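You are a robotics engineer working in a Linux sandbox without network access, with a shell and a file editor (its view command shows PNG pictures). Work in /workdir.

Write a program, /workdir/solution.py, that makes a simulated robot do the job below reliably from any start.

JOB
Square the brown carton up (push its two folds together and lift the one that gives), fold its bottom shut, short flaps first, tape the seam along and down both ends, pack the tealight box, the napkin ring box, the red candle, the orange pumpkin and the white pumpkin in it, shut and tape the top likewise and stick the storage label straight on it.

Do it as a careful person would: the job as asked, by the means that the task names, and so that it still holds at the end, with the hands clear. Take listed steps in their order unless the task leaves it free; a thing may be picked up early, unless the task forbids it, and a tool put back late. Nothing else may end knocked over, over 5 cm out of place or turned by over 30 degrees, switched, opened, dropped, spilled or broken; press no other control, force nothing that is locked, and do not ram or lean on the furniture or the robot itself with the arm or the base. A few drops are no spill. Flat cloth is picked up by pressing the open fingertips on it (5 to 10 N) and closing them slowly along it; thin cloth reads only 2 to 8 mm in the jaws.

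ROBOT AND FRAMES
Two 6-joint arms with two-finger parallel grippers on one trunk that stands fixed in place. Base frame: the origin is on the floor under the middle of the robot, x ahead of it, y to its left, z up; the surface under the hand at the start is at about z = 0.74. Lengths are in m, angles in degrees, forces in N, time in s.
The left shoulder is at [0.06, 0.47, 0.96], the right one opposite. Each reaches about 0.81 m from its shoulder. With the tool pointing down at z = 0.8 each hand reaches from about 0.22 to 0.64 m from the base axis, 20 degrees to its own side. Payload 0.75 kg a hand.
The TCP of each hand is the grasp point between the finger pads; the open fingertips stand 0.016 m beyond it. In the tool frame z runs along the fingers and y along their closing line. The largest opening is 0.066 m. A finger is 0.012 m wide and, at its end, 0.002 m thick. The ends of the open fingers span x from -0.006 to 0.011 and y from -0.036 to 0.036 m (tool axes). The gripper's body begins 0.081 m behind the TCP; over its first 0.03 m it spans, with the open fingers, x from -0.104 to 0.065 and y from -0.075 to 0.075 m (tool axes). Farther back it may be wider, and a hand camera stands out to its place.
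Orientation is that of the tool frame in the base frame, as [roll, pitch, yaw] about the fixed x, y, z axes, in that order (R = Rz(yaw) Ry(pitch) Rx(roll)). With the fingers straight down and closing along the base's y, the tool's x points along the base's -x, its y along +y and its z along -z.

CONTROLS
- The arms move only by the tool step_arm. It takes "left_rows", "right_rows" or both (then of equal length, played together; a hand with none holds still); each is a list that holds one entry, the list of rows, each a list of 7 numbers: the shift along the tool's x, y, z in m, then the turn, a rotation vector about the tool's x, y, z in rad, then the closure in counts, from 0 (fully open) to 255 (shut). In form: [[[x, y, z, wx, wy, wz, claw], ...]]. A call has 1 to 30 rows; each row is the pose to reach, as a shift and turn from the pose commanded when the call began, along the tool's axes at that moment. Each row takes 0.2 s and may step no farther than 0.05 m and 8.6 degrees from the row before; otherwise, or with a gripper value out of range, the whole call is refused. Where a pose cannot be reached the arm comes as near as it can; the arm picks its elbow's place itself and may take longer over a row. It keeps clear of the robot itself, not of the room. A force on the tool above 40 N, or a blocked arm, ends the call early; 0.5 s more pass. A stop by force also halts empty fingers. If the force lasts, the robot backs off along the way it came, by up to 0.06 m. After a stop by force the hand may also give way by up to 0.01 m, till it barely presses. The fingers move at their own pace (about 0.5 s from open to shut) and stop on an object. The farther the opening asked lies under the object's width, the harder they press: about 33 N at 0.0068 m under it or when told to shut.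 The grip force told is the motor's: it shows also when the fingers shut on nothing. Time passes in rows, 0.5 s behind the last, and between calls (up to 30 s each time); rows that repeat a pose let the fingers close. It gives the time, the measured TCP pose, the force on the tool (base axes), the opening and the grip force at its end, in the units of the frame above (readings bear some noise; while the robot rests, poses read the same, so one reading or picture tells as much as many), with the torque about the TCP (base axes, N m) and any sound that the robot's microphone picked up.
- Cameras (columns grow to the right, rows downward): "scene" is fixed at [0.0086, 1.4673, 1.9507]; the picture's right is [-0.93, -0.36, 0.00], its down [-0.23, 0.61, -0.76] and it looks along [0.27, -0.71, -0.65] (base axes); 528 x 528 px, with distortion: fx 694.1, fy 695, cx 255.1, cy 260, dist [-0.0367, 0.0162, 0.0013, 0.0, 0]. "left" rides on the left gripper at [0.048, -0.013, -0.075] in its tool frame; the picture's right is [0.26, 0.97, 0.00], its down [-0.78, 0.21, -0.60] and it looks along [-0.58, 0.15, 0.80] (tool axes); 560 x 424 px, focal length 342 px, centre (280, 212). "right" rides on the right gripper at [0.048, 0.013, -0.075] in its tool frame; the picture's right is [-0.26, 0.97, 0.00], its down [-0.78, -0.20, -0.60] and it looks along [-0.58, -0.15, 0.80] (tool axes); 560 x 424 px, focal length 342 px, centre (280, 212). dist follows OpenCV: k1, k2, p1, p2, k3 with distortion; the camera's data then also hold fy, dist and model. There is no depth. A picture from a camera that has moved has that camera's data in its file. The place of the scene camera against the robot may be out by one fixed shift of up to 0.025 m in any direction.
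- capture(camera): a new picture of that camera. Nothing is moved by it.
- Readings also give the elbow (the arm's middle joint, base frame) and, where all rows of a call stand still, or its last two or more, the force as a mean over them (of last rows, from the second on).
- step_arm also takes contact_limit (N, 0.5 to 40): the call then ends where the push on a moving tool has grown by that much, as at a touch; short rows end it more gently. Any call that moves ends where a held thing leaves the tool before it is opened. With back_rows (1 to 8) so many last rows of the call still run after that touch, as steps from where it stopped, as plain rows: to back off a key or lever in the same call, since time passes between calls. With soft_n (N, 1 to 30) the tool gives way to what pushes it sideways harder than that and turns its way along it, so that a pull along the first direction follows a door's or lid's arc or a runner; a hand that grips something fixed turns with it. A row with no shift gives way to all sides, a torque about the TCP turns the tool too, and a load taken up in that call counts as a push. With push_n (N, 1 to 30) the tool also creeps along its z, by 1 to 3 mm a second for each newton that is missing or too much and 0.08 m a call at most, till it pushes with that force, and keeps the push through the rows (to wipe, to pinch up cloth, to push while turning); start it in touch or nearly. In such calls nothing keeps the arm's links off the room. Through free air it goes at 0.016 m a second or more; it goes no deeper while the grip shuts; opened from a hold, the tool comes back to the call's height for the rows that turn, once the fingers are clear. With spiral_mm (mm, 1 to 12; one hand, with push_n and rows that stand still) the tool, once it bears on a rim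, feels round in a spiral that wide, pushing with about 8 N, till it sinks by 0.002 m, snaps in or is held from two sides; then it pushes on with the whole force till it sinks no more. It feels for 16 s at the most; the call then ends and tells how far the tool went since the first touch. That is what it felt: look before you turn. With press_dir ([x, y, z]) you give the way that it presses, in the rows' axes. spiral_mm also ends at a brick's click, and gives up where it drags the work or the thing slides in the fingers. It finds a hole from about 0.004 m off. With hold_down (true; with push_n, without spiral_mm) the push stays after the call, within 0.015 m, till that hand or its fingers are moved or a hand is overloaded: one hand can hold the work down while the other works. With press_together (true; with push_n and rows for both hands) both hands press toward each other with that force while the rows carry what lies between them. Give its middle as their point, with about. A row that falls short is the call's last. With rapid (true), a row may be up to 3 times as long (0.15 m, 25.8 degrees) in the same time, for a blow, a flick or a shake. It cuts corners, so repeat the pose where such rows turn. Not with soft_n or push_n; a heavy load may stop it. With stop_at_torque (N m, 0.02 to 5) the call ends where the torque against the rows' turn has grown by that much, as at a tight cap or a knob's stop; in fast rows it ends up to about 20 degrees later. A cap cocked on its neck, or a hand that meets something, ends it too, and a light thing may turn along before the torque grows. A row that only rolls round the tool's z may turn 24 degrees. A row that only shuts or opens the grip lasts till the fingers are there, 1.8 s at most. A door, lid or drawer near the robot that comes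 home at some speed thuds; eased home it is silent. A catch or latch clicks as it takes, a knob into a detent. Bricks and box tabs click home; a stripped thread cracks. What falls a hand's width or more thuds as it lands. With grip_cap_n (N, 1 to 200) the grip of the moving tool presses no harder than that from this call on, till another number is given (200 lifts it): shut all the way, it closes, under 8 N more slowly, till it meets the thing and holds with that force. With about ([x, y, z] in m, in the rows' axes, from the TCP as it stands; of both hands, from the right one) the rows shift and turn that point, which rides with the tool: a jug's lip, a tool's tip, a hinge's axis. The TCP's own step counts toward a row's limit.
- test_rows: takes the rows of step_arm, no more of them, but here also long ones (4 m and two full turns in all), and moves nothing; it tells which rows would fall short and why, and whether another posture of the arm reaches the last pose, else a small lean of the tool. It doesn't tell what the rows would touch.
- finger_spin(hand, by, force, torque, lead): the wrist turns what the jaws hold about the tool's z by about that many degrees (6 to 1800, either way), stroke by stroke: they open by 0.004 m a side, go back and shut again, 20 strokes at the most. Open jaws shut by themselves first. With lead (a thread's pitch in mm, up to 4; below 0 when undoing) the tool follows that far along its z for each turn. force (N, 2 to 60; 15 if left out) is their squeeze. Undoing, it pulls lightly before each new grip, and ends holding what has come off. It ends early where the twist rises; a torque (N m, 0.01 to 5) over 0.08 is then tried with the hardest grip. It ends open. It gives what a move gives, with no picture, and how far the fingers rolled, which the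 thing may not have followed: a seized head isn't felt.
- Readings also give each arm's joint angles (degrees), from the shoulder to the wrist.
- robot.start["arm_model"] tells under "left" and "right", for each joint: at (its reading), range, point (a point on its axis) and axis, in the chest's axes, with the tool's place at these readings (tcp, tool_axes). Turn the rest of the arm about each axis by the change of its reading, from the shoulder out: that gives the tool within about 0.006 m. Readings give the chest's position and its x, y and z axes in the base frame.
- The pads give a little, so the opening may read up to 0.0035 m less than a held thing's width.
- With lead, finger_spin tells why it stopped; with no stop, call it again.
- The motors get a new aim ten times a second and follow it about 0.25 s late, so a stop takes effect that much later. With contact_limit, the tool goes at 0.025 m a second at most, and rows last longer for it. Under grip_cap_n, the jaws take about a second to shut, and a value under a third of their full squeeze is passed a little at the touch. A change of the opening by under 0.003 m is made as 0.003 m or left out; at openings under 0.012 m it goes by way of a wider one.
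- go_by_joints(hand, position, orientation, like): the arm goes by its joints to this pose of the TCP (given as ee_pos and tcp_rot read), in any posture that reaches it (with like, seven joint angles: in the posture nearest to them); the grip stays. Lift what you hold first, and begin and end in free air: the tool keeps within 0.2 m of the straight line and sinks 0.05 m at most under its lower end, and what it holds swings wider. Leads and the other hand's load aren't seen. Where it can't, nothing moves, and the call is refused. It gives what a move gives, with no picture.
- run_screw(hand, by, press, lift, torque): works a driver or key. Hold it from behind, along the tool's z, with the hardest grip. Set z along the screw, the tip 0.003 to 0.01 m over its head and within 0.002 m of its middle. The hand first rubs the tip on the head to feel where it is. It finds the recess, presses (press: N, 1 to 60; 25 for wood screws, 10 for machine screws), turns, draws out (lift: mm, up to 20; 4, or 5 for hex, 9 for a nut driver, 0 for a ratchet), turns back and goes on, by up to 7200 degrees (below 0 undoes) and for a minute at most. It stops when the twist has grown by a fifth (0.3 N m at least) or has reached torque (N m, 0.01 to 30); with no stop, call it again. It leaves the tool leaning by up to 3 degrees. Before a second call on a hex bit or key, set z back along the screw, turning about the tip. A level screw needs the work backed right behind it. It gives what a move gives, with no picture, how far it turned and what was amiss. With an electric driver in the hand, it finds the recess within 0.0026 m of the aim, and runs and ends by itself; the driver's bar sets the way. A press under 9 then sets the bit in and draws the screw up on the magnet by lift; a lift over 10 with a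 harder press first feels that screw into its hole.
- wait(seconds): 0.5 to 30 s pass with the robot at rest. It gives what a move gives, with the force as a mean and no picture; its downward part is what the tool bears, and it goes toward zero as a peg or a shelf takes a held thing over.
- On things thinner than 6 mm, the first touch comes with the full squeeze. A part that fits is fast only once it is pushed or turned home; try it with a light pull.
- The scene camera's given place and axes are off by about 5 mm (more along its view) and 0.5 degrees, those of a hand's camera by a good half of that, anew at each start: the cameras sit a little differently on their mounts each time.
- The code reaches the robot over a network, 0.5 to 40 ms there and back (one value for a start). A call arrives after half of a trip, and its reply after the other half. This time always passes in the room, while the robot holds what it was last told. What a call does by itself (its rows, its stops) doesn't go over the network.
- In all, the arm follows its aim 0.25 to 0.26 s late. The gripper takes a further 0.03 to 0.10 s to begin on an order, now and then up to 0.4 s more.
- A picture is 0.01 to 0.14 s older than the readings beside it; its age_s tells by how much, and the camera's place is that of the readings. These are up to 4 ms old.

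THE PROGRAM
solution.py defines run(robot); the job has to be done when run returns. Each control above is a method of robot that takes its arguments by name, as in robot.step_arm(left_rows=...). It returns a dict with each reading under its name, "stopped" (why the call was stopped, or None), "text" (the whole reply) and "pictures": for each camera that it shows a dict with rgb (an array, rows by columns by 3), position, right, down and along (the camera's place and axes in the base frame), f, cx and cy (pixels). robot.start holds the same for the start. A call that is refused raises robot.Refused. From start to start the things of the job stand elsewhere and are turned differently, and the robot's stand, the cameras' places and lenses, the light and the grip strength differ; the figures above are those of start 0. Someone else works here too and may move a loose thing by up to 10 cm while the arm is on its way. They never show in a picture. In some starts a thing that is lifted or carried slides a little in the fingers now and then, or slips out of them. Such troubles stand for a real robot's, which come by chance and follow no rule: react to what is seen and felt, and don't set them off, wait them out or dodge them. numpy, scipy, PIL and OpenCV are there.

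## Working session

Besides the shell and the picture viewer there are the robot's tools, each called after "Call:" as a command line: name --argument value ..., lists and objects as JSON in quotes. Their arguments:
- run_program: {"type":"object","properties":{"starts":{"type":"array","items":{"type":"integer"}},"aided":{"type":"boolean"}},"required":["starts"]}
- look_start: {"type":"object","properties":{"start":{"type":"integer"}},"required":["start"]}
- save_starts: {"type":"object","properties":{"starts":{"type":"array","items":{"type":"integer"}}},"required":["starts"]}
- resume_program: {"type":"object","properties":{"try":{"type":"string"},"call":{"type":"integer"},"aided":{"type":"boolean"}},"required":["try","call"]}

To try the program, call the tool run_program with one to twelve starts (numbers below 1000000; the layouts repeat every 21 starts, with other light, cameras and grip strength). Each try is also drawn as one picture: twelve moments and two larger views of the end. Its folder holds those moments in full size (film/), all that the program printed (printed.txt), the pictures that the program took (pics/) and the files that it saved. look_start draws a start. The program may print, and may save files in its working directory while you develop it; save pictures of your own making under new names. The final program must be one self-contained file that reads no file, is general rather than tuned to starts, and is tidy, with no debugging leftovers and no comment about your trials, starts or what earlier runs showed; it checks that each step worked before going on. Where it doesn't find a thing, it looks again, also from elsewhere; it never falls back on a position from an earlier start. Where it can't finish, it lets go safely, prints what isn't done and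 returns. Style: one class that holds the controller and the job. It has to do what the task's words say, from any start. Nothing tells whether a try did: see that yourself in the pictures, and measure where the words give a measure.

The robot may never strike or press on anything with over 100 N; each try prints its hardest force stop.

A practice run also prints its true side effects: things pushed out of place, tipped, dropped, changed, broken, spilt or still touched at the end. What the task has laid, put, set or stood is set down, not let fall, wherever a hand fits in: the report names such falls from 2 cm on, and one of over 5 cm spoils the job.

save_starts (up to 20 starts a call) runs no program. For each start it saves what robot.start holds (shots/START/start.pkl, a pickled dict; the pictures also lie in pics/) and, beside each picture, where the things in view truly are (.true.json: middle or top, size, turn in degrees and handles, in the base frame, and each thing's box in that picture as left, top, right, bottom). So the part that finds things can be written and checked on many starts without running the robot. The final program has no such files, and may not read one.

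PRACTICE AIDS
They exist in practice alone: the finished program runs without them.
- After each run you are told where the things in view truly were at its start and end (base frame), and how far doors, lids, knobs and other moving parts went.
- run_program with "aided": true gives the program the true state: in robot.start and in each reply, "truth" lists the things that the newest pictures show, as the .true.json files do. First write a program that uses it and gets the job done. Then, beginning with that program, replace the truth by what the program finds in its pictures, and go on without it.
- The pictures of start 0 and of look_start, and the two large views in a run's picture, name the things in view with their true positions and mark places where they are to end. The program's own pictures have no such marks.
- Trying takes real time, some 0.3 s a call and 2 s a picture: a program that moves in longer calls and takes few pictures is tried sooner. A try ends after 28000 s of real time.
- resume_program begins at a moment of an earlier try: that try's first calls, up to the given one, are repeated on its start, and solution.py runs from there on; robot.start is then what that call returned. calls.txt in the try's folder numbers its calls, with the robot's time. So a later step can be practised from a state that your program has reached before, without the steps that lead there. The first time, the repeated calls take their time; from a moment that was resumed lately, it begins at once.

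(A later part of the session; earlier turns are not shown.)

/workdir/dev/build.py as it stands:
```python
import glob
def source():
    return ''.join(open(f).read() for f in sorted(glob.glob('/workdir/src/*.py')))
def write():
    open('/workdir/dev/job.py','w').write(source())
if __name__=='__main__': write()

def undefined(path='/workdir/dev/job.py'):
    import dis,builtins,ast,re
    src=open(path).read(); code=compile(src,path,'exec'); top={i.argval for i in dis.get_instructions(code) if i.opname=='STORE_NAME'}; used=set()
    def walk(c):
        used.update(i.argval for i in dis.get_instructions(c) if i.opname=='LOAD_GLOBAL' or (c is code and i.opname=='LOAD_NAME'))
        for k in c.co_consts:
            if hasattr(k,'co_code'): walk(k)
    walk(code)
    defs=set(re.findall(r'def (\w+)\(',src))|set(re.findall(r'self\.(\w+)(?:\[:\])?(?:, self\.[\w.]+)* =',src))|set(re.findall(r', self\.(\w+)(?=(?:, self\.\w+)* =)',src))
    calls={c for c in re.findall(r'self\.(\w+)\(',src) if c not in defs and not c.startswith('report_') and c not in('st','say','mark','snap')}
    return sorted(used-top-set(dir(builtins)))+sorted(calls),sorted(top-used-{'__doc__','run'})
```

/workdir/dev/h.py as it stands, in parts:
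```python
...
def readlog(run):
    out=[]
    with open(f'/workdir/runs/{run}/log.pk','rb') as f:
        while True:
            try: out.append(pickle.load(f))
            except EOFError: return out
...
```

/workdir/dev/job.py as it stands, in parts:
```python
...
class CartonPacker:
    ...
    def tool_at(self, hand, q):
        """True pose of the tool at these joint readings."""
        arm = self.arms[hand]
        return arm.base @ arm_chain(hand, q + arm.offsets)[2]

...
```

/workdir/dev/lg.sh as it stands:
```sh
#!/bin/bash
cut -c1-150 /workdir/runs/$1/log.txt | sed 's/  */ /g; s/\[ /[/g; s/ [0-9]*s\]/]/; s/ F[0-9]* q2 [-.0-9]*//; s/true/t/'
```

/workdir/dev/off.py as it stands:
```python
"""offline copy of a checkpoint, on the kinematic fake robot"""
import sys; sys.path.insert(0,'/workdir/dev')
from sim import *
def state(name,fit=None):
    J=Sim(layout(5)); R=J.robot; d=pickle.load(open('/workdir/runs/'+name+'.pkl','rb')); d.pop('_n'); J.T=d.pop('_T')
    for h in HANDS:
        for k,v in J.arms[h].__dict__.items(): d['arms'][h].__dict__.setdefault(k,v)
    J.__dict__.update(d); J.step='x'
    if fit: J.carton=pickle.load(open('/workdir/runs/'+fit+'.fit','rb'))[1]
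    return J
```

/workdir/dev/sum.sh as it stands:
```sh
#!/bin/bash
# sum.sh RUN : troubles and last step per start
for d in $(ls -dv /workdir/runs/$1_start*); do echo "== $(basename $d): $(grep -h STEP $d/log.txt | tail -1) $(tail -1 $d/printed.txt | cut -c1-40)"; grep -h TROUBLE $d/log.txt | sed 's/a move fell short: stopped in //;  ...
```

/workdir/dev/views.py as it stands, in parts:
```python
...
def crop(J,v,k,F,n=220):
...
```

```bash
cd /workdir
cat src/50_tape.py
```

```text
    # ---------------------------------------------------------------- taping

    @staticmethod
    def gun_lift(place, grip, last, swivel, first):
        """Tool poses that take the gun off the table, rolled on edge first so that its weight cannot twist it in the pads."""
        edge = pose([ROLLER[0], -0.04, -0.029])
        rolled = [place @ edge @ pose(rotation=turn(Z, yaw) @ turn(X, roll)) @ inverse(edge) @ grip
                  for yaw, roll in np.linspace((0, first), (swivel, last), 4)]
        return [*rolled, pose(0.16 * Z) @ rolled[-1]]

    def at_roller(self, y, z, lean=0, pitch=0):
        """Pose of the right hand from which the gun hangs with its roller at a place in the plane of the seam."""
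        rotation = turn(Y, pitch) @ turn(X, -lean) @ np.column_stack([-Z, -Y, -X])
        return self.carton.frame @ at_tip([0, y, z], rotation, ROLLER) @ inverse(self.arms["right"].grip)

    def hang_gun(self, grip):
        """Note how the gun sits in the right hand."""
        arm = self.arms["right"]
        arm.grip, arm.load, arm.point = grip, (GUN_MASS, apply(grip, GUN_MIDDLE)), apply(grip, ROLLER)

    def fetch_gun(self):
        """Take the gun by its handle, with the fingers slid right up to the roll, where its weight twists it least."""
        arm = self.arms["right"]

        def lift(*turns):
            return self.gun_lift(place, GUN_GRIP, *turns)[1:]

        def take(last, swivel, first):
            grip = self.things[GUN] @ pose(rotation=turn(X, first)) @ GUN_GRIP
            short, beyond = (pose(far * self.things[GUN][:3, 0]) @ grip for far in (-0.011, 0.007))
            return [short @ pose(-0.07 * Z), short, beyond, *self.gun_lift(self.things[GUN], GUN_GRIP, last, swivel, first)[1:]]

        arm.claw, arm.point = OPEN, TIP * Z
        plan = self.come_to("right", GUN, lambda: self.begin("right", take, GUN_TURNS, self.room(GUN)))
        self.move(0.06, exact=True, right=plan.path[1])
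        self.claw(3, 200, right=closure(0.027))
        self.move(0.03, right=plan.path[2])
        place = self.things[GUN]
        if self.gun_place is None:
            self.gun_place = place
        self.grasp("right", GUN, 200)
        self.gun_out = True
        self.hang_gun(inverse(GUN_GRIP))
        turns = [turns for turns in GUN_TURNS if turns[2] == plan.option[2]]
        self.move(0.06, 30, right=self.plan("right", lift, turns, self.room("table"), arm.width, onward=True).path)
        self.report_gun()

    def return_gun(self):
        """Lay the gun where it was first taken from."""
        arm = self.arms["right"]

        def lay(*turns):
            down = self.gun_lift(pose(0.001 * Z) @ self.gun_place, inverse(arm.grip), *turns)[::-1]
            back = pose(-0.008 * self.gun_place[:3, 0]) @ down[-1]
            return [*down, back, back @ pose(-0.07 * Z)]

        path = self.begin("right", lay, GUN_TURNS, self.room("table"), arm.width).path
        self.move(0.08, exact=True, right=blend(*path[:2], 0.9))
        self.report_gun()
        self.move(0.04, 30, right=path[1:-2])
        self.release("right", 0.03)
        self.move(0.05, right=path[-2])
        arm.claw = OPEN
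        self.move(right=path[-1])
        self.locate("right", GUN)
        self.say("gun back", gap(self.things[GUN] @ pose(GUN_MIDDLE), self.gun_place @ pose(GUN_MIDDLE)))
        if np.greater(gap(self.things[GUN] @ pose(GUN_MIDDLE), self.gun_place @ pose(GUN_MIDDLE)), (0.025, 15)).any():
            raise Unfinished("the tape gun is not back in its place")
        self.gun_out = False

    def measure_gun(self):
        """Show the gun to the left camera, to learn just how it hangs in the right hand; tell whether it hangs well."""
        self.rest("right")
        tool, grip = self.tool("right"), self.arms["right"].grip
        views = [self.view_of("left", apply(tool @ grip, 0.1 * X), bearing, 15, 0.33) for bearing in (-25, 15)]
        fits = []
        for twist in (0, 12, -12, 24, 36, 48, 60):
            fits.append(self.fit_thing(GUN, views, tool @ pose(rotation=turn(Y, -twist)) @ grip, (0.006, 0.002, 0.005, 0.03, 0.07, 0.02)))
            frame, quality = max(fits, key=lambda fit: fit[1])
            if quality > GOOD_FIT:
                break
        self.report_gun(frame, quality, views)
        if quality > 0.15:
            self.hang_gun(inverse(self.tool("right")) @ frame)
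        return quality > 0.25 and np.less(gap(frame @ GUN_GRIP, tool), (0.015, 10)).all()

    def ready_gun(self):
        """Have the gun hang well in the right hand, putting it down and taking it anew if it does not."""
        for _ in range(3):
            if not self.arms["right"].holds:
                self.fetch_gun()
            if self.measure_gun():
                return
            self.return_gun()
        raise Unfinished("the tape gun does not hang as it should")

    def tape_seam(self):
        """Lay the tape up one end, along the seam and down the other end, while the left hand holds the flaps shut.

        At the ends the gun lies as flat as there is room for, since a press across it would pry it from the pads.
        """
        flaps = (5, 1, 5, 1) if self.bare[3:-3].any() else 0
        if self.troubles:
            self.see_carton(("left", "left"), skew=0.5, flaps=flaps)
        self.arrange("taping")
        self.ready_gun()
        self.see_carton(("left", "left"), skew=0.5, flaps=flaps)
        box = self.carton.frame
        over, beside = TOP + ROLLER_RADIUS + 0.01, END + ROLLER_RADIUS

        def up(flattest):
            leans = -np.minimum(np.interp(box[2, 3] + END_SPOTS - TABLE, [0.072, 0.095], [64, 76]), flattest)
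            return [self.at_roller(-beside - 0.04, 0.06, leans[0]), self.at_roller(-beside - 0.012, END_SPOTS[0], leans[0]),
                    *[self.at_roller(-beside, z, lean) for z, lean in zip(END_SPOTS, leans)],
                    self.at_roller(-beside - 0.012, over, leans[-1]), self.at_roller(-beside, over)]

        def roll(high, fall, pitch):
            return [*first, self.at_roller(0, over - 0.01), self.at_roller(SEAM[1], over), self.at_roller(beside + 0.015, over, 25),
                    self.at_roller(beside + 0.012, TOP, high, pitch),
                    self.at_roller(beside, 0.048, high - fall / 8, pitch), self.at_roller(beside, END_SPOTS[0], high - fall, pitch)]

        def bear(x, y, bearing, lean):
            return [box @ at_tip([x, y, TOP + z], turn(Z, bearing) @ turn(Y, lean) @ aim(-Z, -Y)) for z in (0.072 if x == 0 else 0.03, 0.005)]

        def hold(path):
            self.move(exact=True, left=path[0])
            self.move(0.03, left=path[1])
            self.press(left=-10 * Z)
            self.st("hold")
            if abs(self.tip("left")[2] - box[2, 3] - TOP - 0.004) > 0.008:
                raise Unfinished("the flaps do not close under the left hand")

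        solids = self.room("carton", "table")
        first = self.plan("right", up, [(76,), (65,), (45,), (0,)], solids, 0.022).path
        path = self.begin("right", roll, list(itertools.product((80, 76, 70, 62, 54, 46), (0, 5, 10, 15, 20), (0, 15))), solids, 0.022).path
        self.arms["left"].claw, self.arms["left"].point = OPEN, TIP * Z
        straddle = self.begin("left", bear, [(0, 0.06, 90, lean) for lean in (40, 30, 50)]).path
        self.check_carton("left")
        hold(straddle)
        if self.bare[:4].any():
            self.move(0.06, exact=True, right=path[1])
            self.tape_end(path[2:5], box[:3, 1])
        self.move(0.05, 30, right=path[5:7])
        self.lay_tape(SEAM[0], -0.01)
        swept = sum([self.arm_solids("right", q) for q in self.follow("right", self.arms["right"].goal, path[7:])[::3]], [])
        self.move(0.06, pushes={"left": 0 * Z}, left=self.shifted("left", 0.025 * Z))
        self.arms["left"].claw = closure(0.03)
        hold(self.plan("left", bear, list(itertools.product([0.06], (0.05, 0.08), (45, 30, 15), (50, 60))), swept, 0.03, onward=True).path)
        self.lay_tape(-0.01, SEAM[1])
        self.move(0.05, pushes={"right": 0 * Z}, right=[path[8]] * 2)
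        if self.bare[-4:].any():
            self.move(0.05, 30, right=path[9:11])
            self.tape_end(path[11:], -box[:3, 1])
            clear = [self.shifted("right", far * box[:3, 1]) for far in (0, 0.004, 0.008, 0.012)]
            self.move(0.04, right=[tool for tool in clear if self.postures("right", tool, 0.01)])
        self.move(0.06, pushes={"left": 0 * Z}, left=self.shifted("left", 0.05 * Z))
        self.arms["left"].claw, self.carton.upper[:], self.taped = OPEN, 90, True
        self.st("off", "")
        self.draw_in_gun()
        self.report_gun()

    def tape_shade(self, view, spot, facing):
        """How much yellower than the card beside it a spot of the seam shows in a view; not a number where it does not show."""
        box, shades = self.carton.frame, []
        for across in ((-0.015, -0.008, 0.008, 0.015), (-0.05, -0.038, 0.038, 0.05)):
            points = apply(box, [spot + x * X + far * np.cross(X, facing) for x in across for far in (-0.003, 0, 0.003)])
            pixels = project(view, points)[0].T[::-1]
            shown = ndimage.map_coordinates(view.clear, pixels, order=0) & (unit(view.frame[:3, 3] - points) @ box[:3, :3] @ facing > 0.3)
            green, blue = (ndimage.map_coordinates(view.rgb[..., k] + 6.0, pixels[:, shown], order=1) for k in (1, 2))
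            shades.append(np.median(np.log(green / blue)) if shown.sum() > 3 else np.nan)
        return shades[0] - shades[1]

    def bare_spots(self):
        """Look along the seam and at both ends; tell for each spot of the tape's way whether it is bare."""
        views = self.see_carton(skew=0.5, flaps=(3, 0, 3, 0))
        for bearings in ((0, 55), (30, 30)):
            for hand, bearing in zip(HANDS, bearings):
                views.append(self.view_of(hand, apply(self.carton.frame, [0, -SIDE[hand] * END, 0.04]), bearing, 42, 0.27))
            shades = np.array([[self.tape_shade(view, *spot) for spot in TAPE_SPOTS] for view in views])
            for row in shades: self.say("tape", " ".join("  ." if np.isnan(x) else "%3d" % (100 * x) for x in row))
            covered = (shades > 0.15).any(0)
            if covered.all():
                break
        return ~covered

    def check_tape(self):
        """See that the flaps stay shut and that the tape runs along the seam and down both ends."""
        self.bare, self.taped = self.bare_spots(), False
        if self.carton.upper.min() < 76 or self.bare[1:-1].any() or (self.bare.any() and self.troubles < 2):
            raise Unfinished("the tape does not cover the seam and both ends")
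        self.bare[:] = True

    def draw_in_gun(self):
        """Tuck the gun in with wrist and elbow, where there is room for that, so that the shoulder can raise it."""
        arm = self.arms["right"]
        if not self.stalls("right", arm.goal):
            return
        self.rest("left")
        bearing, reach, _, *wrist = np.degrees(arm.goal)

        def tucked(bearing, reach, bend):
            return np.radians([bearing, reach, bend, 85, -102, np.clip(reach + bend - 258, -168, -120)])

        def strain(choice):
            q = tucked(choice[0], reach, choice[1])
            return (max(weight_torques("right", q, arm.load)[1], MOST_LIFT - 0.3) + (abs(choice[0] - bearing) + choice[1]) / 1000
                    + 50 * max(0, 0.02 - self.margin("right", q, self.room(), arm.width)))

        free, bend = min(itertools.product(np.linspace(bearing, 0, 10), range(20, 90, 4)), key=strain)
        self.say("tuck", bearing, reach, free, bend, strain((free, bend)))
        self.swing(right=[np.radians([bearing, reach, 20, *wrist]), tucked(bearing, reach, 20), tucked(free, reach, 20),
                          tucked(free, reach, bend), tucked(free, 15, bend + 45)])

    def tape_end(self, stations, inward):
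        """Press the tape onto an end wall spot by spot, harder and harder till it is heard to take or the jaws give."""
        arm = self.arms["right"]
        for tool in stations:
            self.heard, width = "", arm.width
            self.move(0.04, 30, right=pose(-self.roller_miss(0.03)[2] * Z) @ tool)
            for force in np.arange(2.0, 6.1, 0.5):
                if "rip" in self.heard or arm.width > width + 0.001:
                    break
                self.press(right=force * inward)
                self.report_gun(tag=force)
            self.press(right=0 * inward)

    def roller_miss(self, most):
        """How far the roller is from where it is meant to be, in the carton's axes."""
        miss = (self.tip("right") - apply(self.goal("right"), self.arms["right"].point)) @ self.carton.frame[:3, :3]
        if np.linalg.norm(miss) > most:
            raise Unfinished("the roller runs off its way")
        return miss

    def set_roller(self, y):
        """Set the roller lightly on the seam; the touch teaches just how low it hangs in the hand."""
        arm = self.arms["right"]
        if arm.push.any():
            self.move(0.05, pushes={"right": 0 * Z}, right=[self.shifted("right", 0.008 * Z)] * 2)
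        self.move(0.05, exact=True, right=self.at_roller(y, TOP + ROLLER_RADIUS + 0.01))
        self.move(0.02, pushes={"right": -3.7 * Z}, right=[self.at_roller(y, TOP + ROLLER_RADIUS)] * 3)
        self.report_gun(tag="set")
        tool = self.tool("right")
        self.hang_gun(inverse(tool) @ pose(-(0.001 + self.roller_miss(0.02)[2]) * Z) @ tool @ arm.grip)

    def lay_tape(self, start, end):
        """Roll the tape on along a stretch of the seam, and again harder unless it was heard coming off the roll all the way."""
        for harder in (1, 1.25):
            self.heard = ""
            if harder > 1 or not self.arms["right"].push.any():
                self.set_roller(start)
            if self.roll_along(start, end, harder * TOP_PRESS) < 0.045 or not self.bare[3:-3].any():
                return
        raise Unfinished("no tape comes off the roll")

    def roll_along(self, start, end, press):
        """Roll along the seam, pulling as hard as the roller drags; gives the longest stretch without a sound of tape."""
        rips, pull = [start], 0.5
        for y in [*np.arange(start, end, 0.006), *[end] * 3]:
            self.move(0.04, pushes={"right": self.carton.frame[:3, :3] @ [0, pull, -press]},
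                      right=[self.at_roller(y, TOP + ROLLER_RADIUS)] * 2)
            if abs(y) > 0.1: self.report_gun(tag=round(pull, 1))
            ahead = self.roller_miss(0.025)[1]
            pull = np.clip(pull - 100 * ahead, 0, 2)
            if "rip" in self.heard:
                rips.append(y + ahead)
            self.heard = ""
            if y + ahead > end - 0.0015 or rips[-1] > SEAM[1] - 0.015:
                break
        self.say("rips", (np.sort(rips) * 1e3).round())
        return np.diff([*rips, end]).max()
```

```bash
cd /workdir && dev/sum.sh 087 | sed -n '/start16/,$p'; dev/lg.sh 087_start16 | sed -n '/STEP seal/,$p' | grep -v -E 'MARK|\] l[bwt]|\] b[bwt]|\] f[bt]' | cut -c1-110 | head -90
```

```text
== 087_start16: [427 806s] STEP let_go Not done: tape the bottom and put the gu
[130 224s] 1 fold_short_flaps a move fell short: out of reach @ fold_short_flaps:1516 see_carton:1212 view_of:816 aim_camera:812 travel:743 swing:595 play:535
[366 654s] 2 seal the tape does not cover the seam and both ends @ seal:2126 check_tape:1797
[385 706s] 3 seal it found no way there; nothing moved @ seal:2121 tape_seam:1712 arrange:1402 carry_carton:1441 move:584 play:541 jump:513 g:15 call:68 _answer:54
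[406 758s] 4 seal it found no way there; nothing moved @ seal:2121 tape_seam:1712 arrange:1402 carry_carton:1441 move:584 play:541 jump:513 g:15 call:68 _answer:54
[425 805s] 5 seal row 21 (left hand): the force on the tool passed its limit at 48 N @ seal:2121 tape_seam:1712 arrange:1402 carry_carton:1439 begin:792 travel:743 swing:595 play:535
[213] STEP seal
[213] work place 0.365 0.075 56.0 0.0262 t
[213] gain taping 0.0258
[216] see tape gun m1.61 q0.64 [-12. -5. 3.] y-1
[216] plan right take [68, 0, 9] -1
[221] see tape gun m0.00 q0.68 [-10. -5. 1.] y-0
[228] grasp tape gun 0.0233 29.9
[228] plan right lift [68, 0, 9] 29
[229] [-29 -328 37] t [-41 -324 36] sw [-1 0] w21.8 
[237] gun fit q0.52 [-7. -1. -10.] [-0. -1.4 -0.3]
[237] [-17 -241 177] t [-25 -248 174] sw [0 0] w21.8 
[243] carton q0.58 err [-1. -5. 0.] y-0.2 skew -2.2 [53. 89. 55. 90.]
[243] plan right up [76] 35
[243] plan right roll [80, 0, 0] 35
[245] plan left bear [0, 0.06, 90, 40] 50
[247] check ('left',) q0.54 [0. -1. -1.]
[250] hold lw=87.7 C(279 -35 882 y-46 t90) |l e2,0,1 F-0.6,1.4,10 w64.9 |r e1,0,-4 F1.4,1.4,-1 w21.8
[255] 2.0 [1 -136 15] t [3 -135 14] sw [0 0] w21.8 
[256] 2.5 [2 -136 15] t [3 -135 14] sw [0 0] w21.8 rip
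[259] 2.0 [2 -136 31] t [3 -135 30] sw [0 0] w21.8 
[260] 2.5 [1 -135 31] t [3 -135 30] sw [0 0] w21.8 rip
[263] 2.0 [1 -135 54] t [2 -135 53] sw [0 0] w21.8 
[264] 2.5 [2 -135 55] t [2 -135 53] sw [-1 0] w21.8 
[265] 3.0 [2 -135 55] t [4 -135 54] sw [0 0] w21.8 rip
[271] set [0 -101 71] t [0 -108 69] sw [0 0] w21.8 
[287] rips [-100. -87. -63. -45. -27.]
[288] plan left bear [0.06, 0.05, 45, 60] 17
[291] hold btf=1.8 lw=87.8 C(279 -33 881 y-46 t90) |l e4,0,2 F3.7,-4.9,13 w29.7 |r e-2,1,-1 F6.1,8.6,-4 w21.8
[311] 0.6 [-4 104 67] t [-5 97 69] sw [0 0] w21.8 
[312] 0.7 [-4 109 67] t [-4 104 70] sw [1 0] w21.8 
[313] 0.7 [-4 113 67] t [-3 109 71] sw [1 -1] w21.8 rip
[313] rips [-10. -7. 13. 39. 54. 76. 92. 113.]
[317] 2.0 [-7 137 55] t [-7 133 61] sw [1 0] w21.8 
[318] 2.5 [-7 137 56] t [-8 132 62] sw [0 0] w21.8 
[319] 3.0 [-7 136 56] t [-5 133 61] sw [1 -1] w21.8 
[320] 3.5 [-7 136 56] t [-6 132 60] sw [1 -1] w21.8 
[321] 4.0 [-7 136 56] t [-6 132 62] sw [0 0] w21.8 
[322] 4.5 [-7 135 56] t [-5 132 61] sw [1 0] w21.8 
[323] 5.0 [0 116 57] t [6 121 63] sw [1 0] w21.8 
[324] 5.5 [0 116 57] t [6 121 63] sw [1 0] w21.8 
[325] 6.0 [0 116 57] t [6 121 63] sw [1 0] w21.8 
[328] 2.0 [-1 123 14] t [7 128 19] sw [1 -1] w21.8 
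[329] 2.5 [-1 123 14] t [7 128 20] sw [1 0] w21.8 
[330] 3.0 [-1 123 13] t [6 129 18] sw [1 -1] w21.8 rip
[333] off lw=87.8 C(296 -51 881 y-42 t90)
[334] tuck 99.1409 56.3163 33.047 64 11.0301
[335] !! step_arm None ['heard: snap']
[337] [-383 -399 145] t [-411 -362 147] sw [1 0] w21.8 ripsnap
[337] plan right lay [68, 0, 11] 7
[341] [-40 -332 -108] t [-59 -313 -104] sw [1 1] w21.8 ripsnap
[348] see tape gun m1.57 q0.61 [-11. -5. 1.] y-1
[348] gun back (np.float64(0.006574407416677798), np.float64(2.018150883501735))
[354] carton q0.47 err [-3. -4. -1.] y-0.7 skew -1.6 [87. 90. 89. 90.]
[354] rw=87.8 C(296 -51 881 y-42 t90)
[360] tape . . . . 71 67 69 69 70 69 70 71 71 74 71 . . .
[360] tape . . . 57 54 50 45 37 27 16 3 -5 -10 -14 -14 . . .
[360] tape . . . . 48 51 55 59 58 64 68 68 69 73 73 80 79 0
[360] tape 47 40 41 -19 -20 -19 -16 -12 -7 -1 1 6 11 18 32 . . .
[366] tape . . . . 71 67 69 69 70 69 70 71 71 74 71 . . .
[366] tape . . . 57 54 50 45 37 27 16 3 -5 -10 -14 -14 . . .
[366] tape . . . . 48 51 55 59 58 64 68 68 69 73 73 80 79 0
[366] tape 47 40 41 -19 -20 -19 -16 -12 -7 -1 1 6 11 18 32 . . .
[366] tape . . . 41 49 48 51 55 55 59 60 59 54 57 57 78 77 -3
[366] tape 40 40 43 44 35 25 16 9 5 3 3 7 18 30 25 . . .
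[366] TROUBLE 2 seal the tape does not cover the seam and both ends @ seal:2126 check_tape:1797
[379] carton q0.48 err [-2. -5. -1.] y-0.4 skew -2.0 [87. 90. 89. 90.]
[379] work place 0.365 0.07 55.0 0.0249 t
[379] gain taping 0.0446
[379] plan left clamp ['left', -0.045, -180, 9] -7
[380] plan right clamp ['right', -0.045, -165, 9] 28
[384] check ('left', 'right') q0.45 [-4. 2. 0.]
[385] !! step_arm None ["left hand out of reach, approached as far as the arm can: row 2 (row 2: the arm would
[385] TROUBLE 3 seal it found no way there; nothing moved @ seal:2121 tape_seam:1712 arrange:1402 carry_carton
[401] carton q0.49 err [-2. -5. -1.] y-0.4 skew -2.0 [87. 90. 89. 90.]
[401] work place 0.365 0.07 55.0 0.0249 t
[401] gain taping 0.0443
[401] plan left clamp ['left', -0.045, -180, 9] -6
[402] plan right clamp ['right', -0.045, -165, 9] 29
[405] check ('left', 'right') q0.50 [-1. 4. -0.]
[406] !! step_arm None ["left hand out of reach, approached as far as the arm can: row 2 (row 2: the arm would
[406] TROUBLE 4 seal it found no way there; nothing moved @ seal:2121 tape_seam:1712 arrange:1402 carry_carton
[422] carton q0.50 err [-2. -4. -2.] y-0.1 skew -1.8 [87. 90. 89. 90.]
[422] work place 0.365 0.07 55.0 0.0249 t
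[422] gain taping 0.0441
[422] plan left clamp ['left', -0.045, -180, 9] -7
[423] !! step_arm stopped in row 21 (left hand): the force on the tool passed its limit at 48 N (the readings 
[425] TROUBLE 5 seal a move fell short: stopped in row 21 (left hand): the force on the tool passed its limit 
[427] STEP let_go
```

```bash
cd /workdir && grep -h 'out of reach, app' runs/08[5-7]*/log.txt | cut -c1-420 | sort | uniq | head; cat src/60_pack.py; python - <<'E' 2>&1 | grep -v resumed
import sys; sys.path.insert(0,'/workdir/dev')
from off import *
J=state('087_start16/trouble2')
for k,f in J.things.items(): print(k,f[:2,3].round(3),round(yaw(f)))
print(J.table_edge, J.carton.frame[:3,3], yaw(J.carton.frame))
for r in readlog('087_start16'):
    for h in HANDS:
        n,t,sent,read,goal,push,F,M,w=r[h]
        if n in (129,130,384,385,422,423): print(n,h,np.degrees(read).round(),np.degrees(goal).round(),J.tool_at(h,read)[:3,3].round(3),F)
E
```

```text
[128] !! step_arm None ['left hand out of reach, approached as far as the arm can: row 1 (row 1: joint 4 at its end (1 is at the shoulder); short by 0.016 m and 2.0 degrees)']
[289] !! step_arm None ['right hand out of reach, approached as far as the arm can: row 29 (row 29: the arm is stretched; short by 0.024 m and 3.0 degrees)', 'heard: snap']
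[385] !! step_arm None ["left hand out of reach, approached as far as the arm can: row 2 (row 2: the arm would meet the robot's body; short by 0.009 m and 0.0 degrees)"]
[406] !! step_arm None ["left hand out of reach, approached as far as the arm can: row 2 (row 2: the arm would meet the robot's body; short by 0.008 m and 0.0 degrees)"]
[56] !! step_arm None ["left hand out of reach, approached as far as the arm can: row 1 (row 1: the arm can't take that pose from this posture; short by 0.0 m and 3.0 degrees)"]
[56] !! step_arm None ["left hand out of reach, approached as far as the arm can: row 1 (row 1: the arm can't take that pose from this posture; short by 0.0 m and 4.0 degrees)"]

    # ---------------------------------------------------------------- packing

    @staticmethod
    def item_grip(pitch, yaw, tilt=0):
        """Tool pose about an item's middle: pitched about the jaws' line, and tilted along it."""
        side = turn(Z, yaw) @ turn(Y, tilt)
        return pose(side @ Z * (0.007 + abs(tilt) / 3000), side @ turn(X, -pitch) @ aim(-Z, X))

    def inside(self, frame):
        """Whether a thing lies within the carton's walls."""
        return (np.abs(apply(inverse(self.carton.frame), frame[:3, 3])) < (*HALF, CREASE[0])).all()

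    def ways_in(self, name, grip):
        """The choices for lowering an item, held with a grip, into the carton.

        The hand leans across the carton, so that its rail stays in the middle while its fingers reach one of two rows.
        """
        points, half = apply(grip, SHAPES[name][0][1]), SHAPES[name][0][1].max(0)
        outline = [point * [1, 1, 0] for point in block_points(-half, half) if name not in ROUND or np.hypot(*point[:2]) < half[0] + 0.001]
        packed = self.contents()

        def held(row, pitch):
            return turn(Y, -23 * row) @ turn(X, -pitch) @ aim(-Z, X)

        def lower(level, row, y, pitch):
            rotation = held(row, pitch)
            bottom = FLOOR + 0.002 + level - CREASE[0] - (points @ rotation.T)[:, 2].min()
            return [self.carton.frame @ pose([0.035 * row, along, z], turned) for along, z, turned in (
                (min(y, 0), 0.19, held(row, 35)), (y, 0.1, rotation), (y, bottom + 0.02, rotation), (y, bottom, rotation))]

        def choices(places):
            free = [(level, row, y) for level, row, y in places if clearance(
                apply(self.carton.frame @ pose([0.045 * row, y, level - 0.026], turn(Z, 90)), outline), packed) > -0.004]
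            return "left", lower, [(*place, pitch) for place in free for pitch in (0, 10, 20, 25, 30, -6)
                                   if (held(place[1], pitch) @ grip[:3, 2])[2] > (0.86 if name in ROUND else 0.91)], packed + carton_solids(self.carton)[:8], 0.056

        usual = choices([(0, 1, y) for y in (0.06, 0.004, -0.054, -0.062)] if name in ROUND else [(0, -1, y) for y in (0.048, -0.05)])
        return usual if usual[2] else choices(itertools.product((0, 0.04), (-1, 1), np.arange(-0.07, 0.061, 0.01)))

    def ways_to_take(self, name):
        """The choices for taking an item squarely, with a grip that also fits into the carton."""
        def take(*angles):
            grip = self.things[name] @ self.item_grip(*angles)
            return [grip @ pose(-0.06 * Z), grip, pose(0.06 * Z) @ grip]

        pitches = [pitch for pitch in (0, 10, 20, 30, 40) if self.can(*self.ways_in(name, inverse(self.item_grip(pitch, 90))))]
        if not pitches:
            raise Unfinished(f"no free place for the {name} is within reach")
        yaws = range(0, 360, 20) if name in ROUND else (90, -90)
        return "left", take, list(itertools.product(pitches, yaws)), self.room("table", name)

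    def take_item(self, name, ways):
        """Grip an item in one of the ways that ways(name) gives, and tell the rest of that path."""
        self.arms["left"].claw, self.arms["left"].point = OPEN, TIP * Z
        path = self.come_to("left", name, lambda: self.begin(*ways(name))).path
        self.move(0.06, exact=True, left=path[1])
        self.grasp("left", name, 11)
        return path[2:]

    def ways_to_shift(self, name):
        """The choices for moving an item, with whatever grip reaches it, to a free spot near the left arm."""
        start, solids = self.things[name], self.room("table", name)
        spots = [np.array([x, y, start[2, 3]]) for x in np.arange(self.table_edge + 0.07, 0.64, 0.03) for y in np.arange(0.17, 0.55, 0.03)]
        spots = [spot for spot in spots if np.linalg.norm(spot - SHOULDER["left"]) < 0.61 and clearance(spot[None], solids, 0.1) > 0.06]
        spots.sort(key=lambda spot: abs(np.linalg.norm(spot - start[:3, 3]) - 0.08))

        def shift(angles, spot=start[:3, 3], lift=0.002):
            grip = start @ self.item_grip(*angles)
            end = pose(spot - start[:3, 3]) @ grip
            return [grip @ pose(-0.06 * Z), grip, pose(lift * Z) @ grip, pose(lift * Z) @ end, end]

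        grips = itertools.product((0, 20, 30, 40), range(0, 360, 10), (0,) if name in ROUND else (0, 12, -12, 22, -22))
        askew = {grip: np.hypot(grip[1] % 180 - 90, grip[2]) * (name not in ROUND) for grip in grips}
        angles = self.plan("left", shift, [(grip,) for grip in sorted(askew, key=askew.get) if askew[grip] < 38], solids).option
        return "left", shift, [(*angles, spot, lift) for lift in (0.002, 0.048) for spot in spots[:10]], solids

    def shift_item(self, name):
        self.move(0.08, exact=True, left=self.take_item(name, self.ways_to_shift))
        self.release("left")
        self.move(left=self.goal("left") @ pose(-0.06 * Z))

    def clear_way(self):
        """Bring items aside that the standing carton would cut off from the left hand."""
        if self.arms["left"].holds:
            self.set_down("left")
        for name in ITEMS:
            way = np.linspace(SHOULDER["left"][:2], self.things[name][:2, 3])
            if np.linalg.norm(way - WORK_PLACE, axis=1).min() < 0.16:
                self.shift_item(name)

    def look_inside(self, name, near, within):
        """Look down into the open carton, bring its place up to date and tell whether an item shows in it, if only in the shade."""
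        view = self.view_of("left", apply(self.carton.frame, -0.04 * Z), 0, 80, 0.36)
        carton, quality = self.fit_carton([view], self.carton, 0.005, 2, 0, 2)
        self.report_carton(carton, quality, [view])
        if quality < FAIR_FIT or gap(carton.frame, self.carton.frame)[0] > 0.004:
            self.see_carton(("left", "left"), skew=0)
        return any(self.recognise(name, [picture], near, within) and self.inside(self.things[name])
                   for picture in (view, altered(view, rgb=view.rgb * 2.2, tints=None)))

    def pack(self, name):
        """Take an item from the table and set it down in a free place in the carton."""
        arm = self.arms["left"]
        if arm.holds and (self.troubles > 1 or not self.can(*self.ways_in(name, arm.grip))):
            self.set_down("left")
        if not arm.holds:
            if self.troubles and self.look_inside(name, self.carton.frame, 0.14):
                return self.note_packed(name)
            self.arrange("packing")
            self.rest("right")
            if not self.can(*self.ways_to_take(name)):
                self.shift_item(name)
            self.move(0.08, left=self.take_item(name, self.ways_to_take))
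        plan = self.begin(*self.ways_in(name, arm.grip))
        path, row = plan.path, plan.option[1]
        self.check_carton("left")
        for tool in path[1:]:
            self.move(0.07, 30, exact=tool is not path[-1], left=tool)
            self.st("in", "l")
        if arm.width < ITEM_WIDTH[0]:
            raise Unfinished(f"the {name} is no longer in the hand")
        self.release("left", min(arm.width + 0.013, 0.064))
        self.things[name] = pose(0.008 * row * self.carton.frame[:3, 0]) @ self.things[name]
        self.move(0.08, 30, left=path[-2::-1])
        self.look_inside(name, self.things[name], 0.025)
        self.note_packed(name)

    def note_packed(self, name):
        self.packed[name] = inverse(self.carton.frame) @ self.things.pop(name)
label [ 0.661 -0.181] 8
napkin ring box [0.565 0.507] -18
red candle [0.63 0.3 ] 0
orange pumpkin [0.374 0.466] 0
white pumpkin [0.545 0.408] 0
tealight box [0.553 0.199] 42
tape gun [ 0.3   -0.193] -1
0.21200000000000008 [0.3545 0.0069 0.8798] 46.97562339021651
129 left [ -3. -48.  83. 164. -60.  -2.] [ -2. -48.  83. 163. -61.  -1.] [0.243 0.522 1.435] [ 0.7 -0.6 -1.7]
129 right [  24.   65.   48. -104. -102.   64.] [  24.   65.   48. -104. -101.   65.] [ 0.463 -0.09   0.881] [-9.2 -4.1  2.9]
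130 left [ -1. -48.  83. 162. -61.  -1.] [ -2. -48.  83. 163. -61.  -1.] [0.244 0.523 1.435] [-0.4  0.3 -0.2]
130 right [  24.   65.   48. -104. -102.   64.] [  24.   65.   48. -104. -102.   64.] [ 0.463 -0.09   0.882] [-5.6 -2.   1.3]
385 left [ 88.  25. 141.  42. -70.  -8.] [ 86.  26. 139.  40. -69.  -8.] [0.211 0.081 0.884] [-1.1  4.6  1.6]
385 right [  22.   59.   62.   71.  102. -140.] [  23.   57.   64.   71.  101. -140.] [ 0.432 -0.126  0.882] [ 9.7  4.1 -4.6]
423 left [ 89.  20. 138.  39. -74. -15.] [ 90.  25. 142.  43. -71.  -8.] [0.2   0.054 0.948] [-1.3  1.4  1.4]
423 right [ 10. -15. 105.  -0.  90.  10.] [ 10. -15. 105.   0.  90.  10.] [ 0.332 -0.426  1.064] [-1.  -0.6 -1.3]
```

```bash
cd /workdir && for r in 086_start0 087_start2 087_start3 087_start4; do echo $r; dev/lg.sh $r | grep -E 'right roll|\] [0-9]\.[05] \[-?[0-9]+ -?1[2-4][0-9] .*rip' | cut -c1-70; done
```

```text
086_start0
[198] plan right roll [80, 0, 0] 43
[212] 2.5 [0 -134 17] t [2 -134 17] sw [1 1] w21.6 rip
[216] 2.5 [0 -133 31] t [0 -133 32] sw [1 1] w21.6 rip
[220] 2.5 [-1 -133 53] t [-1 -134 52] sw [1 1] w21.6 rip
[273] 2.0 [-3 142 31] t [0 139 32] sw [1 0] w21.6 rip
[276] 2.0 [-2 141 15] t [-3 138 17] sw [0 1] w21.6 rip
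[342] plan right roll [80, 0, 0] 49
[678] plan right roll [80, 15, 15] 18
[697] 3.5 [1 -130 15] t [5 -134 15] sw [2 1] w21.6 rip
[704] 4.0 [1 -131 31] t [4 -134 27] sw [1 2] w21.6 rip
[710] 3.5 [0 -131 53] t [4 -134 53] sw [2 1] w21.6 rip
[763] 2.5 [-4 141 34] t [-4 138 33] sw [1 0] w21.6 rip
[766] 2.0 [-6 141 10] t [-6 139 11] sw [1 0] w21.6 rip
[835] plan right roll [80, 15, 15] 17
[866] plan right roll [80, 15, 15] 18
087_start2
[215] plan right roll [80, 0, 0] 47
[235] 3.5 [2 -131 17] t [2 -134 17] sw [2 1] w21.8 rip
[238] 2.0 [0 -130 33] t [1 -133 33] sw [2 1] w21.8 rip
[244] 3.5 [1 -130 53] t [2 -132 53] sw [2 1] w21.8 rip
[295] 2.0 [-2 143 17] t [0 139 19] sw [0 0] w21.8 rip
087_start3
[246] plan right roll [80, 0, 0] 44
[259] 3.0 [0 -132 15] t [0 -136 9] sw [1 1] w21.6 rip
[265] 3.5 [0 -131 33] t [1 -135 27] sw [1 1] w21.6 rip
[270] 3.0 [-1 -131 53] t [1 -135 47] sw [2 1] w21.6 rip
[320] 2.0 [-1 139 49] t [-1 138 51] sw [1 0] w21.6 rip
[323] 2.0 [-2 139 14] t [-3 138 15] sw [0 0] w21.6 rip
[834] plan right roll [80, 15, 15] 19
[846] 2.5 [1 -134 15] t [4 -136 12] sw [2 1] w21.6 rip
[850] 2.5 [2 -141 32] t [5 -136 22] sw [1 2] w21.6 rip
[853] 2.0 [1 -141 51] t [2 -136 41] sw [0 2] w21.6 rip
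[905] 2.0 [-5 136 43] t [0 137 45] sw [0 0] w21.6 rip
[908] 2.0 [-6 136 11] t [-1 138 14] sw [1 0] w21.6 rip
087_start4
[206] plan right roll [80, 0, 0] 46
[219] 3.0 [1 -131 18] t [2 -135 15] sw [1 1] w21.9 rip
[225] 3.5 [0 -131 33] t [1 -135 31] sw [1 1] w21.9 rip
[230] 3.0 [-1 -131 51] t [1 -135 48] sw [1 2] w21.9 rip
[284] 2.0 [-7 141 14] t [-5 140 7] sw [1 -1] w22.1 rip
[625] plan right roll [80, 15, 15] 18
[639] 3.5 [-1 -131 16] t [5 -135 6] sw [1 3] w21.9 rip
[645] 3.5 [0 -132 31] t [5 -134 24] sw [1 2] w21.9 rip
[650] 3.0 [-1 -132 54] t [5 -134 44] sw [2 2] w21.9 rip
[704] plan right roll [80, 20, 15] 20
[716] 2.5 [1 -137 14] t [7 -136 1] sw [0 2] w21.9 rip
[720] 2.5 [2 -139 32] t [7 -136 18] sw [0 2] w21.9 snap, rip
[724] 2.5 [0 -139 53] t [6 -136 38] sw [0 3] w21.9 rip
[776] plan right roll [80, 20, 15] 19
[789] 2.0 [1 -137 16] t [10 -135 1] sw [1 2] w21.9 rip
[792] 2.0 [2 -139 33] t [11 -136 17] sw [1 2] w21.9 snap, rip
[795] 2.0 [-2 -139 40] t [6 -136 24] sw [1 2] w21.9 rip
[847] plan right roll [80, 15, 15] 16
[860] 2.0 [3 -137 17] t [13 -136 2] sw [1 2] w21.9 rip
[874] 2.0 [1 -139 39] t [13 -135 23] sw [2 2] w21.9 rip
```

View /workdir/runs/087_start16/v/0426_scene_trouble.jpg

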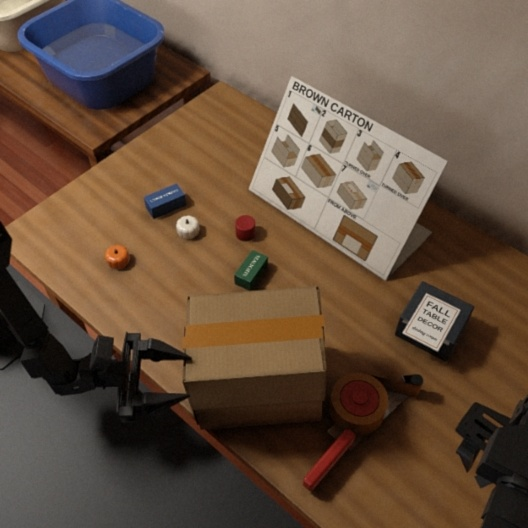

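```bash
cd /workdir; cat src/70_label.py
```

```text
    # ---------------------------------------------------------------- the label

    def fetch_label(self):
        """Pinch the label's free end and draw it off its feeder."""
        arm = self.arms["right"]

        def peel(yaw, pitch):
            rotation = turn(Y, pitch) @ turn(Z, yaw) @ aim(X, Z)
            return [self.things[LABEL] @ at_tip([x, 0, z], rotation)
                    for x, z in ((-0.1, 0.03), (-0.07, 0), (-0.043, -0.004), (-0.055, 0.015), (-0.1, 0.13))]

        arm.claw, arm.point = closure(0.022), TIP * Z
        options = list(itertools.product((0, 15, -15, 30, -30), (35, 40, 45, 50)))
        plan = self.come_to("right", LABEL, lambda: self.begin("right", peel, options, self.room(LABEL), 0.022))
        place = self.things[LABEL]
        for tool in plan.path[1:3]:
            self.move(0.04, exact=True, right=tool)
        self.grasp("right", LABEL, 200)
        arm.grip = inverse(at_tip([-0.043, 0, 0], turn(Y, -DROOP) @ turn(Z, plan.option[0]) @ aim(X, Z)))
        self.move(0.04, right=plan.path[3:])
        frame, quality = self.fit_thing(LABEL, [self.look("right")], place, (0.002, 0.002, 0.001, 0, 0, 0.02))
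        self.report_label("left behind", quality)
        if quality > 0.45:
            arm.holds, self.things[LABEL] = None, frame
            raise Unfinished("the label stays on its feeder")

    def label_place(self, aside):
        """Frame of the label on the top, along the seam and so far beside it."""
        return self.carton.frame @ pose([-aside, 0, TOP], turn(Z, 90))

    def ready_to_dab(self, aside):
        """Bring the left hand beside the label's place; gives a function that presses so far along from the label's middle."""
        def bear(x, lean):
            return [self.label_place(aside) @ at_tip([x, 0, z], turn(Y, lean) @ aim(-Z, -Y)) for z in (0.035, 0.014, 0.004)]

        def sweep(lean):
            return [bear(x, lean)[0] for x in (0.09, -0.047)]

        def dab(x):
            self.move(0.06, pushes={"left": 0 * Z}, left=[self.shifted("left", 0.01 * Z), bear(x, lean)[1]])
            self.move(0.03, pushes={"left": -8 * Z}, left=[bear(x, lean)[2]] * 3)

        self.arms["left"].claw, self.arms["left"].point = closure(0.045), TIP * Z
        lean, = self.begin("left", sweep, [(35,), (43,), (51,)]).option
        self.check_carton("left")
        return dab

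    def lay_label(self):
        """Lay the label on the top and hold it down while the fingers leave it."""
        def lay(aside):
            return [self.label_place(aside) @ at_tip([x, 0, z], turn(Y, pitch + DROOP), -0.043 * X) @ inverse(arm.grip) for x, z, pitch in (
                (-0.028, 0.11, 20), (-0.028, 0.07, 20), (-0.031, 0.05, 25), (-0.036, 0.025, 38), (-0.038, 0.012, 47),
                (-0.08, 0.012, 47), (-0.12, 0.07, 47))]

        if self.label_aside is not None:
            return
        arm = self.arms["right"]
        self.see_carton(("left", "left"), skew=0, flaps=0)
        if not arm.holds:
            self.arrange("folding")
            self.fetch_label()
        aside, = self.begin("right", lay, [(-0.044,), (0.044,)], self.room("carton")).option
        frame = self.tool("right") @ arm.grip
        views = [self.view_of("left", frame[:3, 3], 0, 55, 0.25)]
        frame, quality = self.fit_thing(LABEL, views, frame, (0.003, 0.006, 0, 0, 0, 0.12))
        self.report_label("in hand", quality, frame, views)
        if quality > 0.3:
            arm.grip = inverse(self.tool("right")) @ frame
        path, dab = lay(aside), self.ready_to_dab(aside)
        self.move(0.05, exact=True, right=path[:2])
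        self.move(0.03, 20, right=path[2:5])
        self.report_label("laid")
        dab(0.017)
        self.release("right", 0.017)
        self.things[LABEL], self.label_aside = self.label_place(aside), aside
        self.move(0.03, right=path[5:])
        self.report_label("left")
        self.move(0.06, pushes={"left": 0 * Z}, left=self.shifted("left", 0.03 * Z))

    def smooth_label(self):
        """Press the label on all over, and see that it lies straight."""
        self.rest("right")
        if self.troubles:
            self.see_carton(("left", "left"), skew=0, flaps=0)
        dab, wanted = self.ready_to_dab(self.label_aside), self.label_place(self.label_aside)
        for x in (0.047, 0.03, 0, -0.03, -0.047):
            dab(x)
        self.move(0.06, pushes={"left": 0 * Z}, left=self.shifted("left", 0.03 * Z))
        self.arms["left"].claw = OPEN
        views = [self.view_of("left", wanted[:3, 3], 0, 70, 0.25)]
        frame, quality = self.fit_thing(LABEL, views, wanted, (0.008, 0.008, 0.001, 0, 0, 0.1))
        self.report_label("stuck", quality, frame, views)
        if quality < 0.3 or gap(frame, wanted)[1] > 8:
            raise Unfinished("the label is not straight on the top")
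```

```bash
cd /workdir; python - <<'E'
import sys; sys.path.insert(0,'/workdir/dev')
from views import *
from PIL import Image
im=Image.open('/workdir/runs/087_start16/v/0426_scene_trouble.jpg').crop((240,70,450,285)).resize((840,860),Image.LANCZOS); im.save('/tmp/a.png')
E
```

```text
(no output)
```

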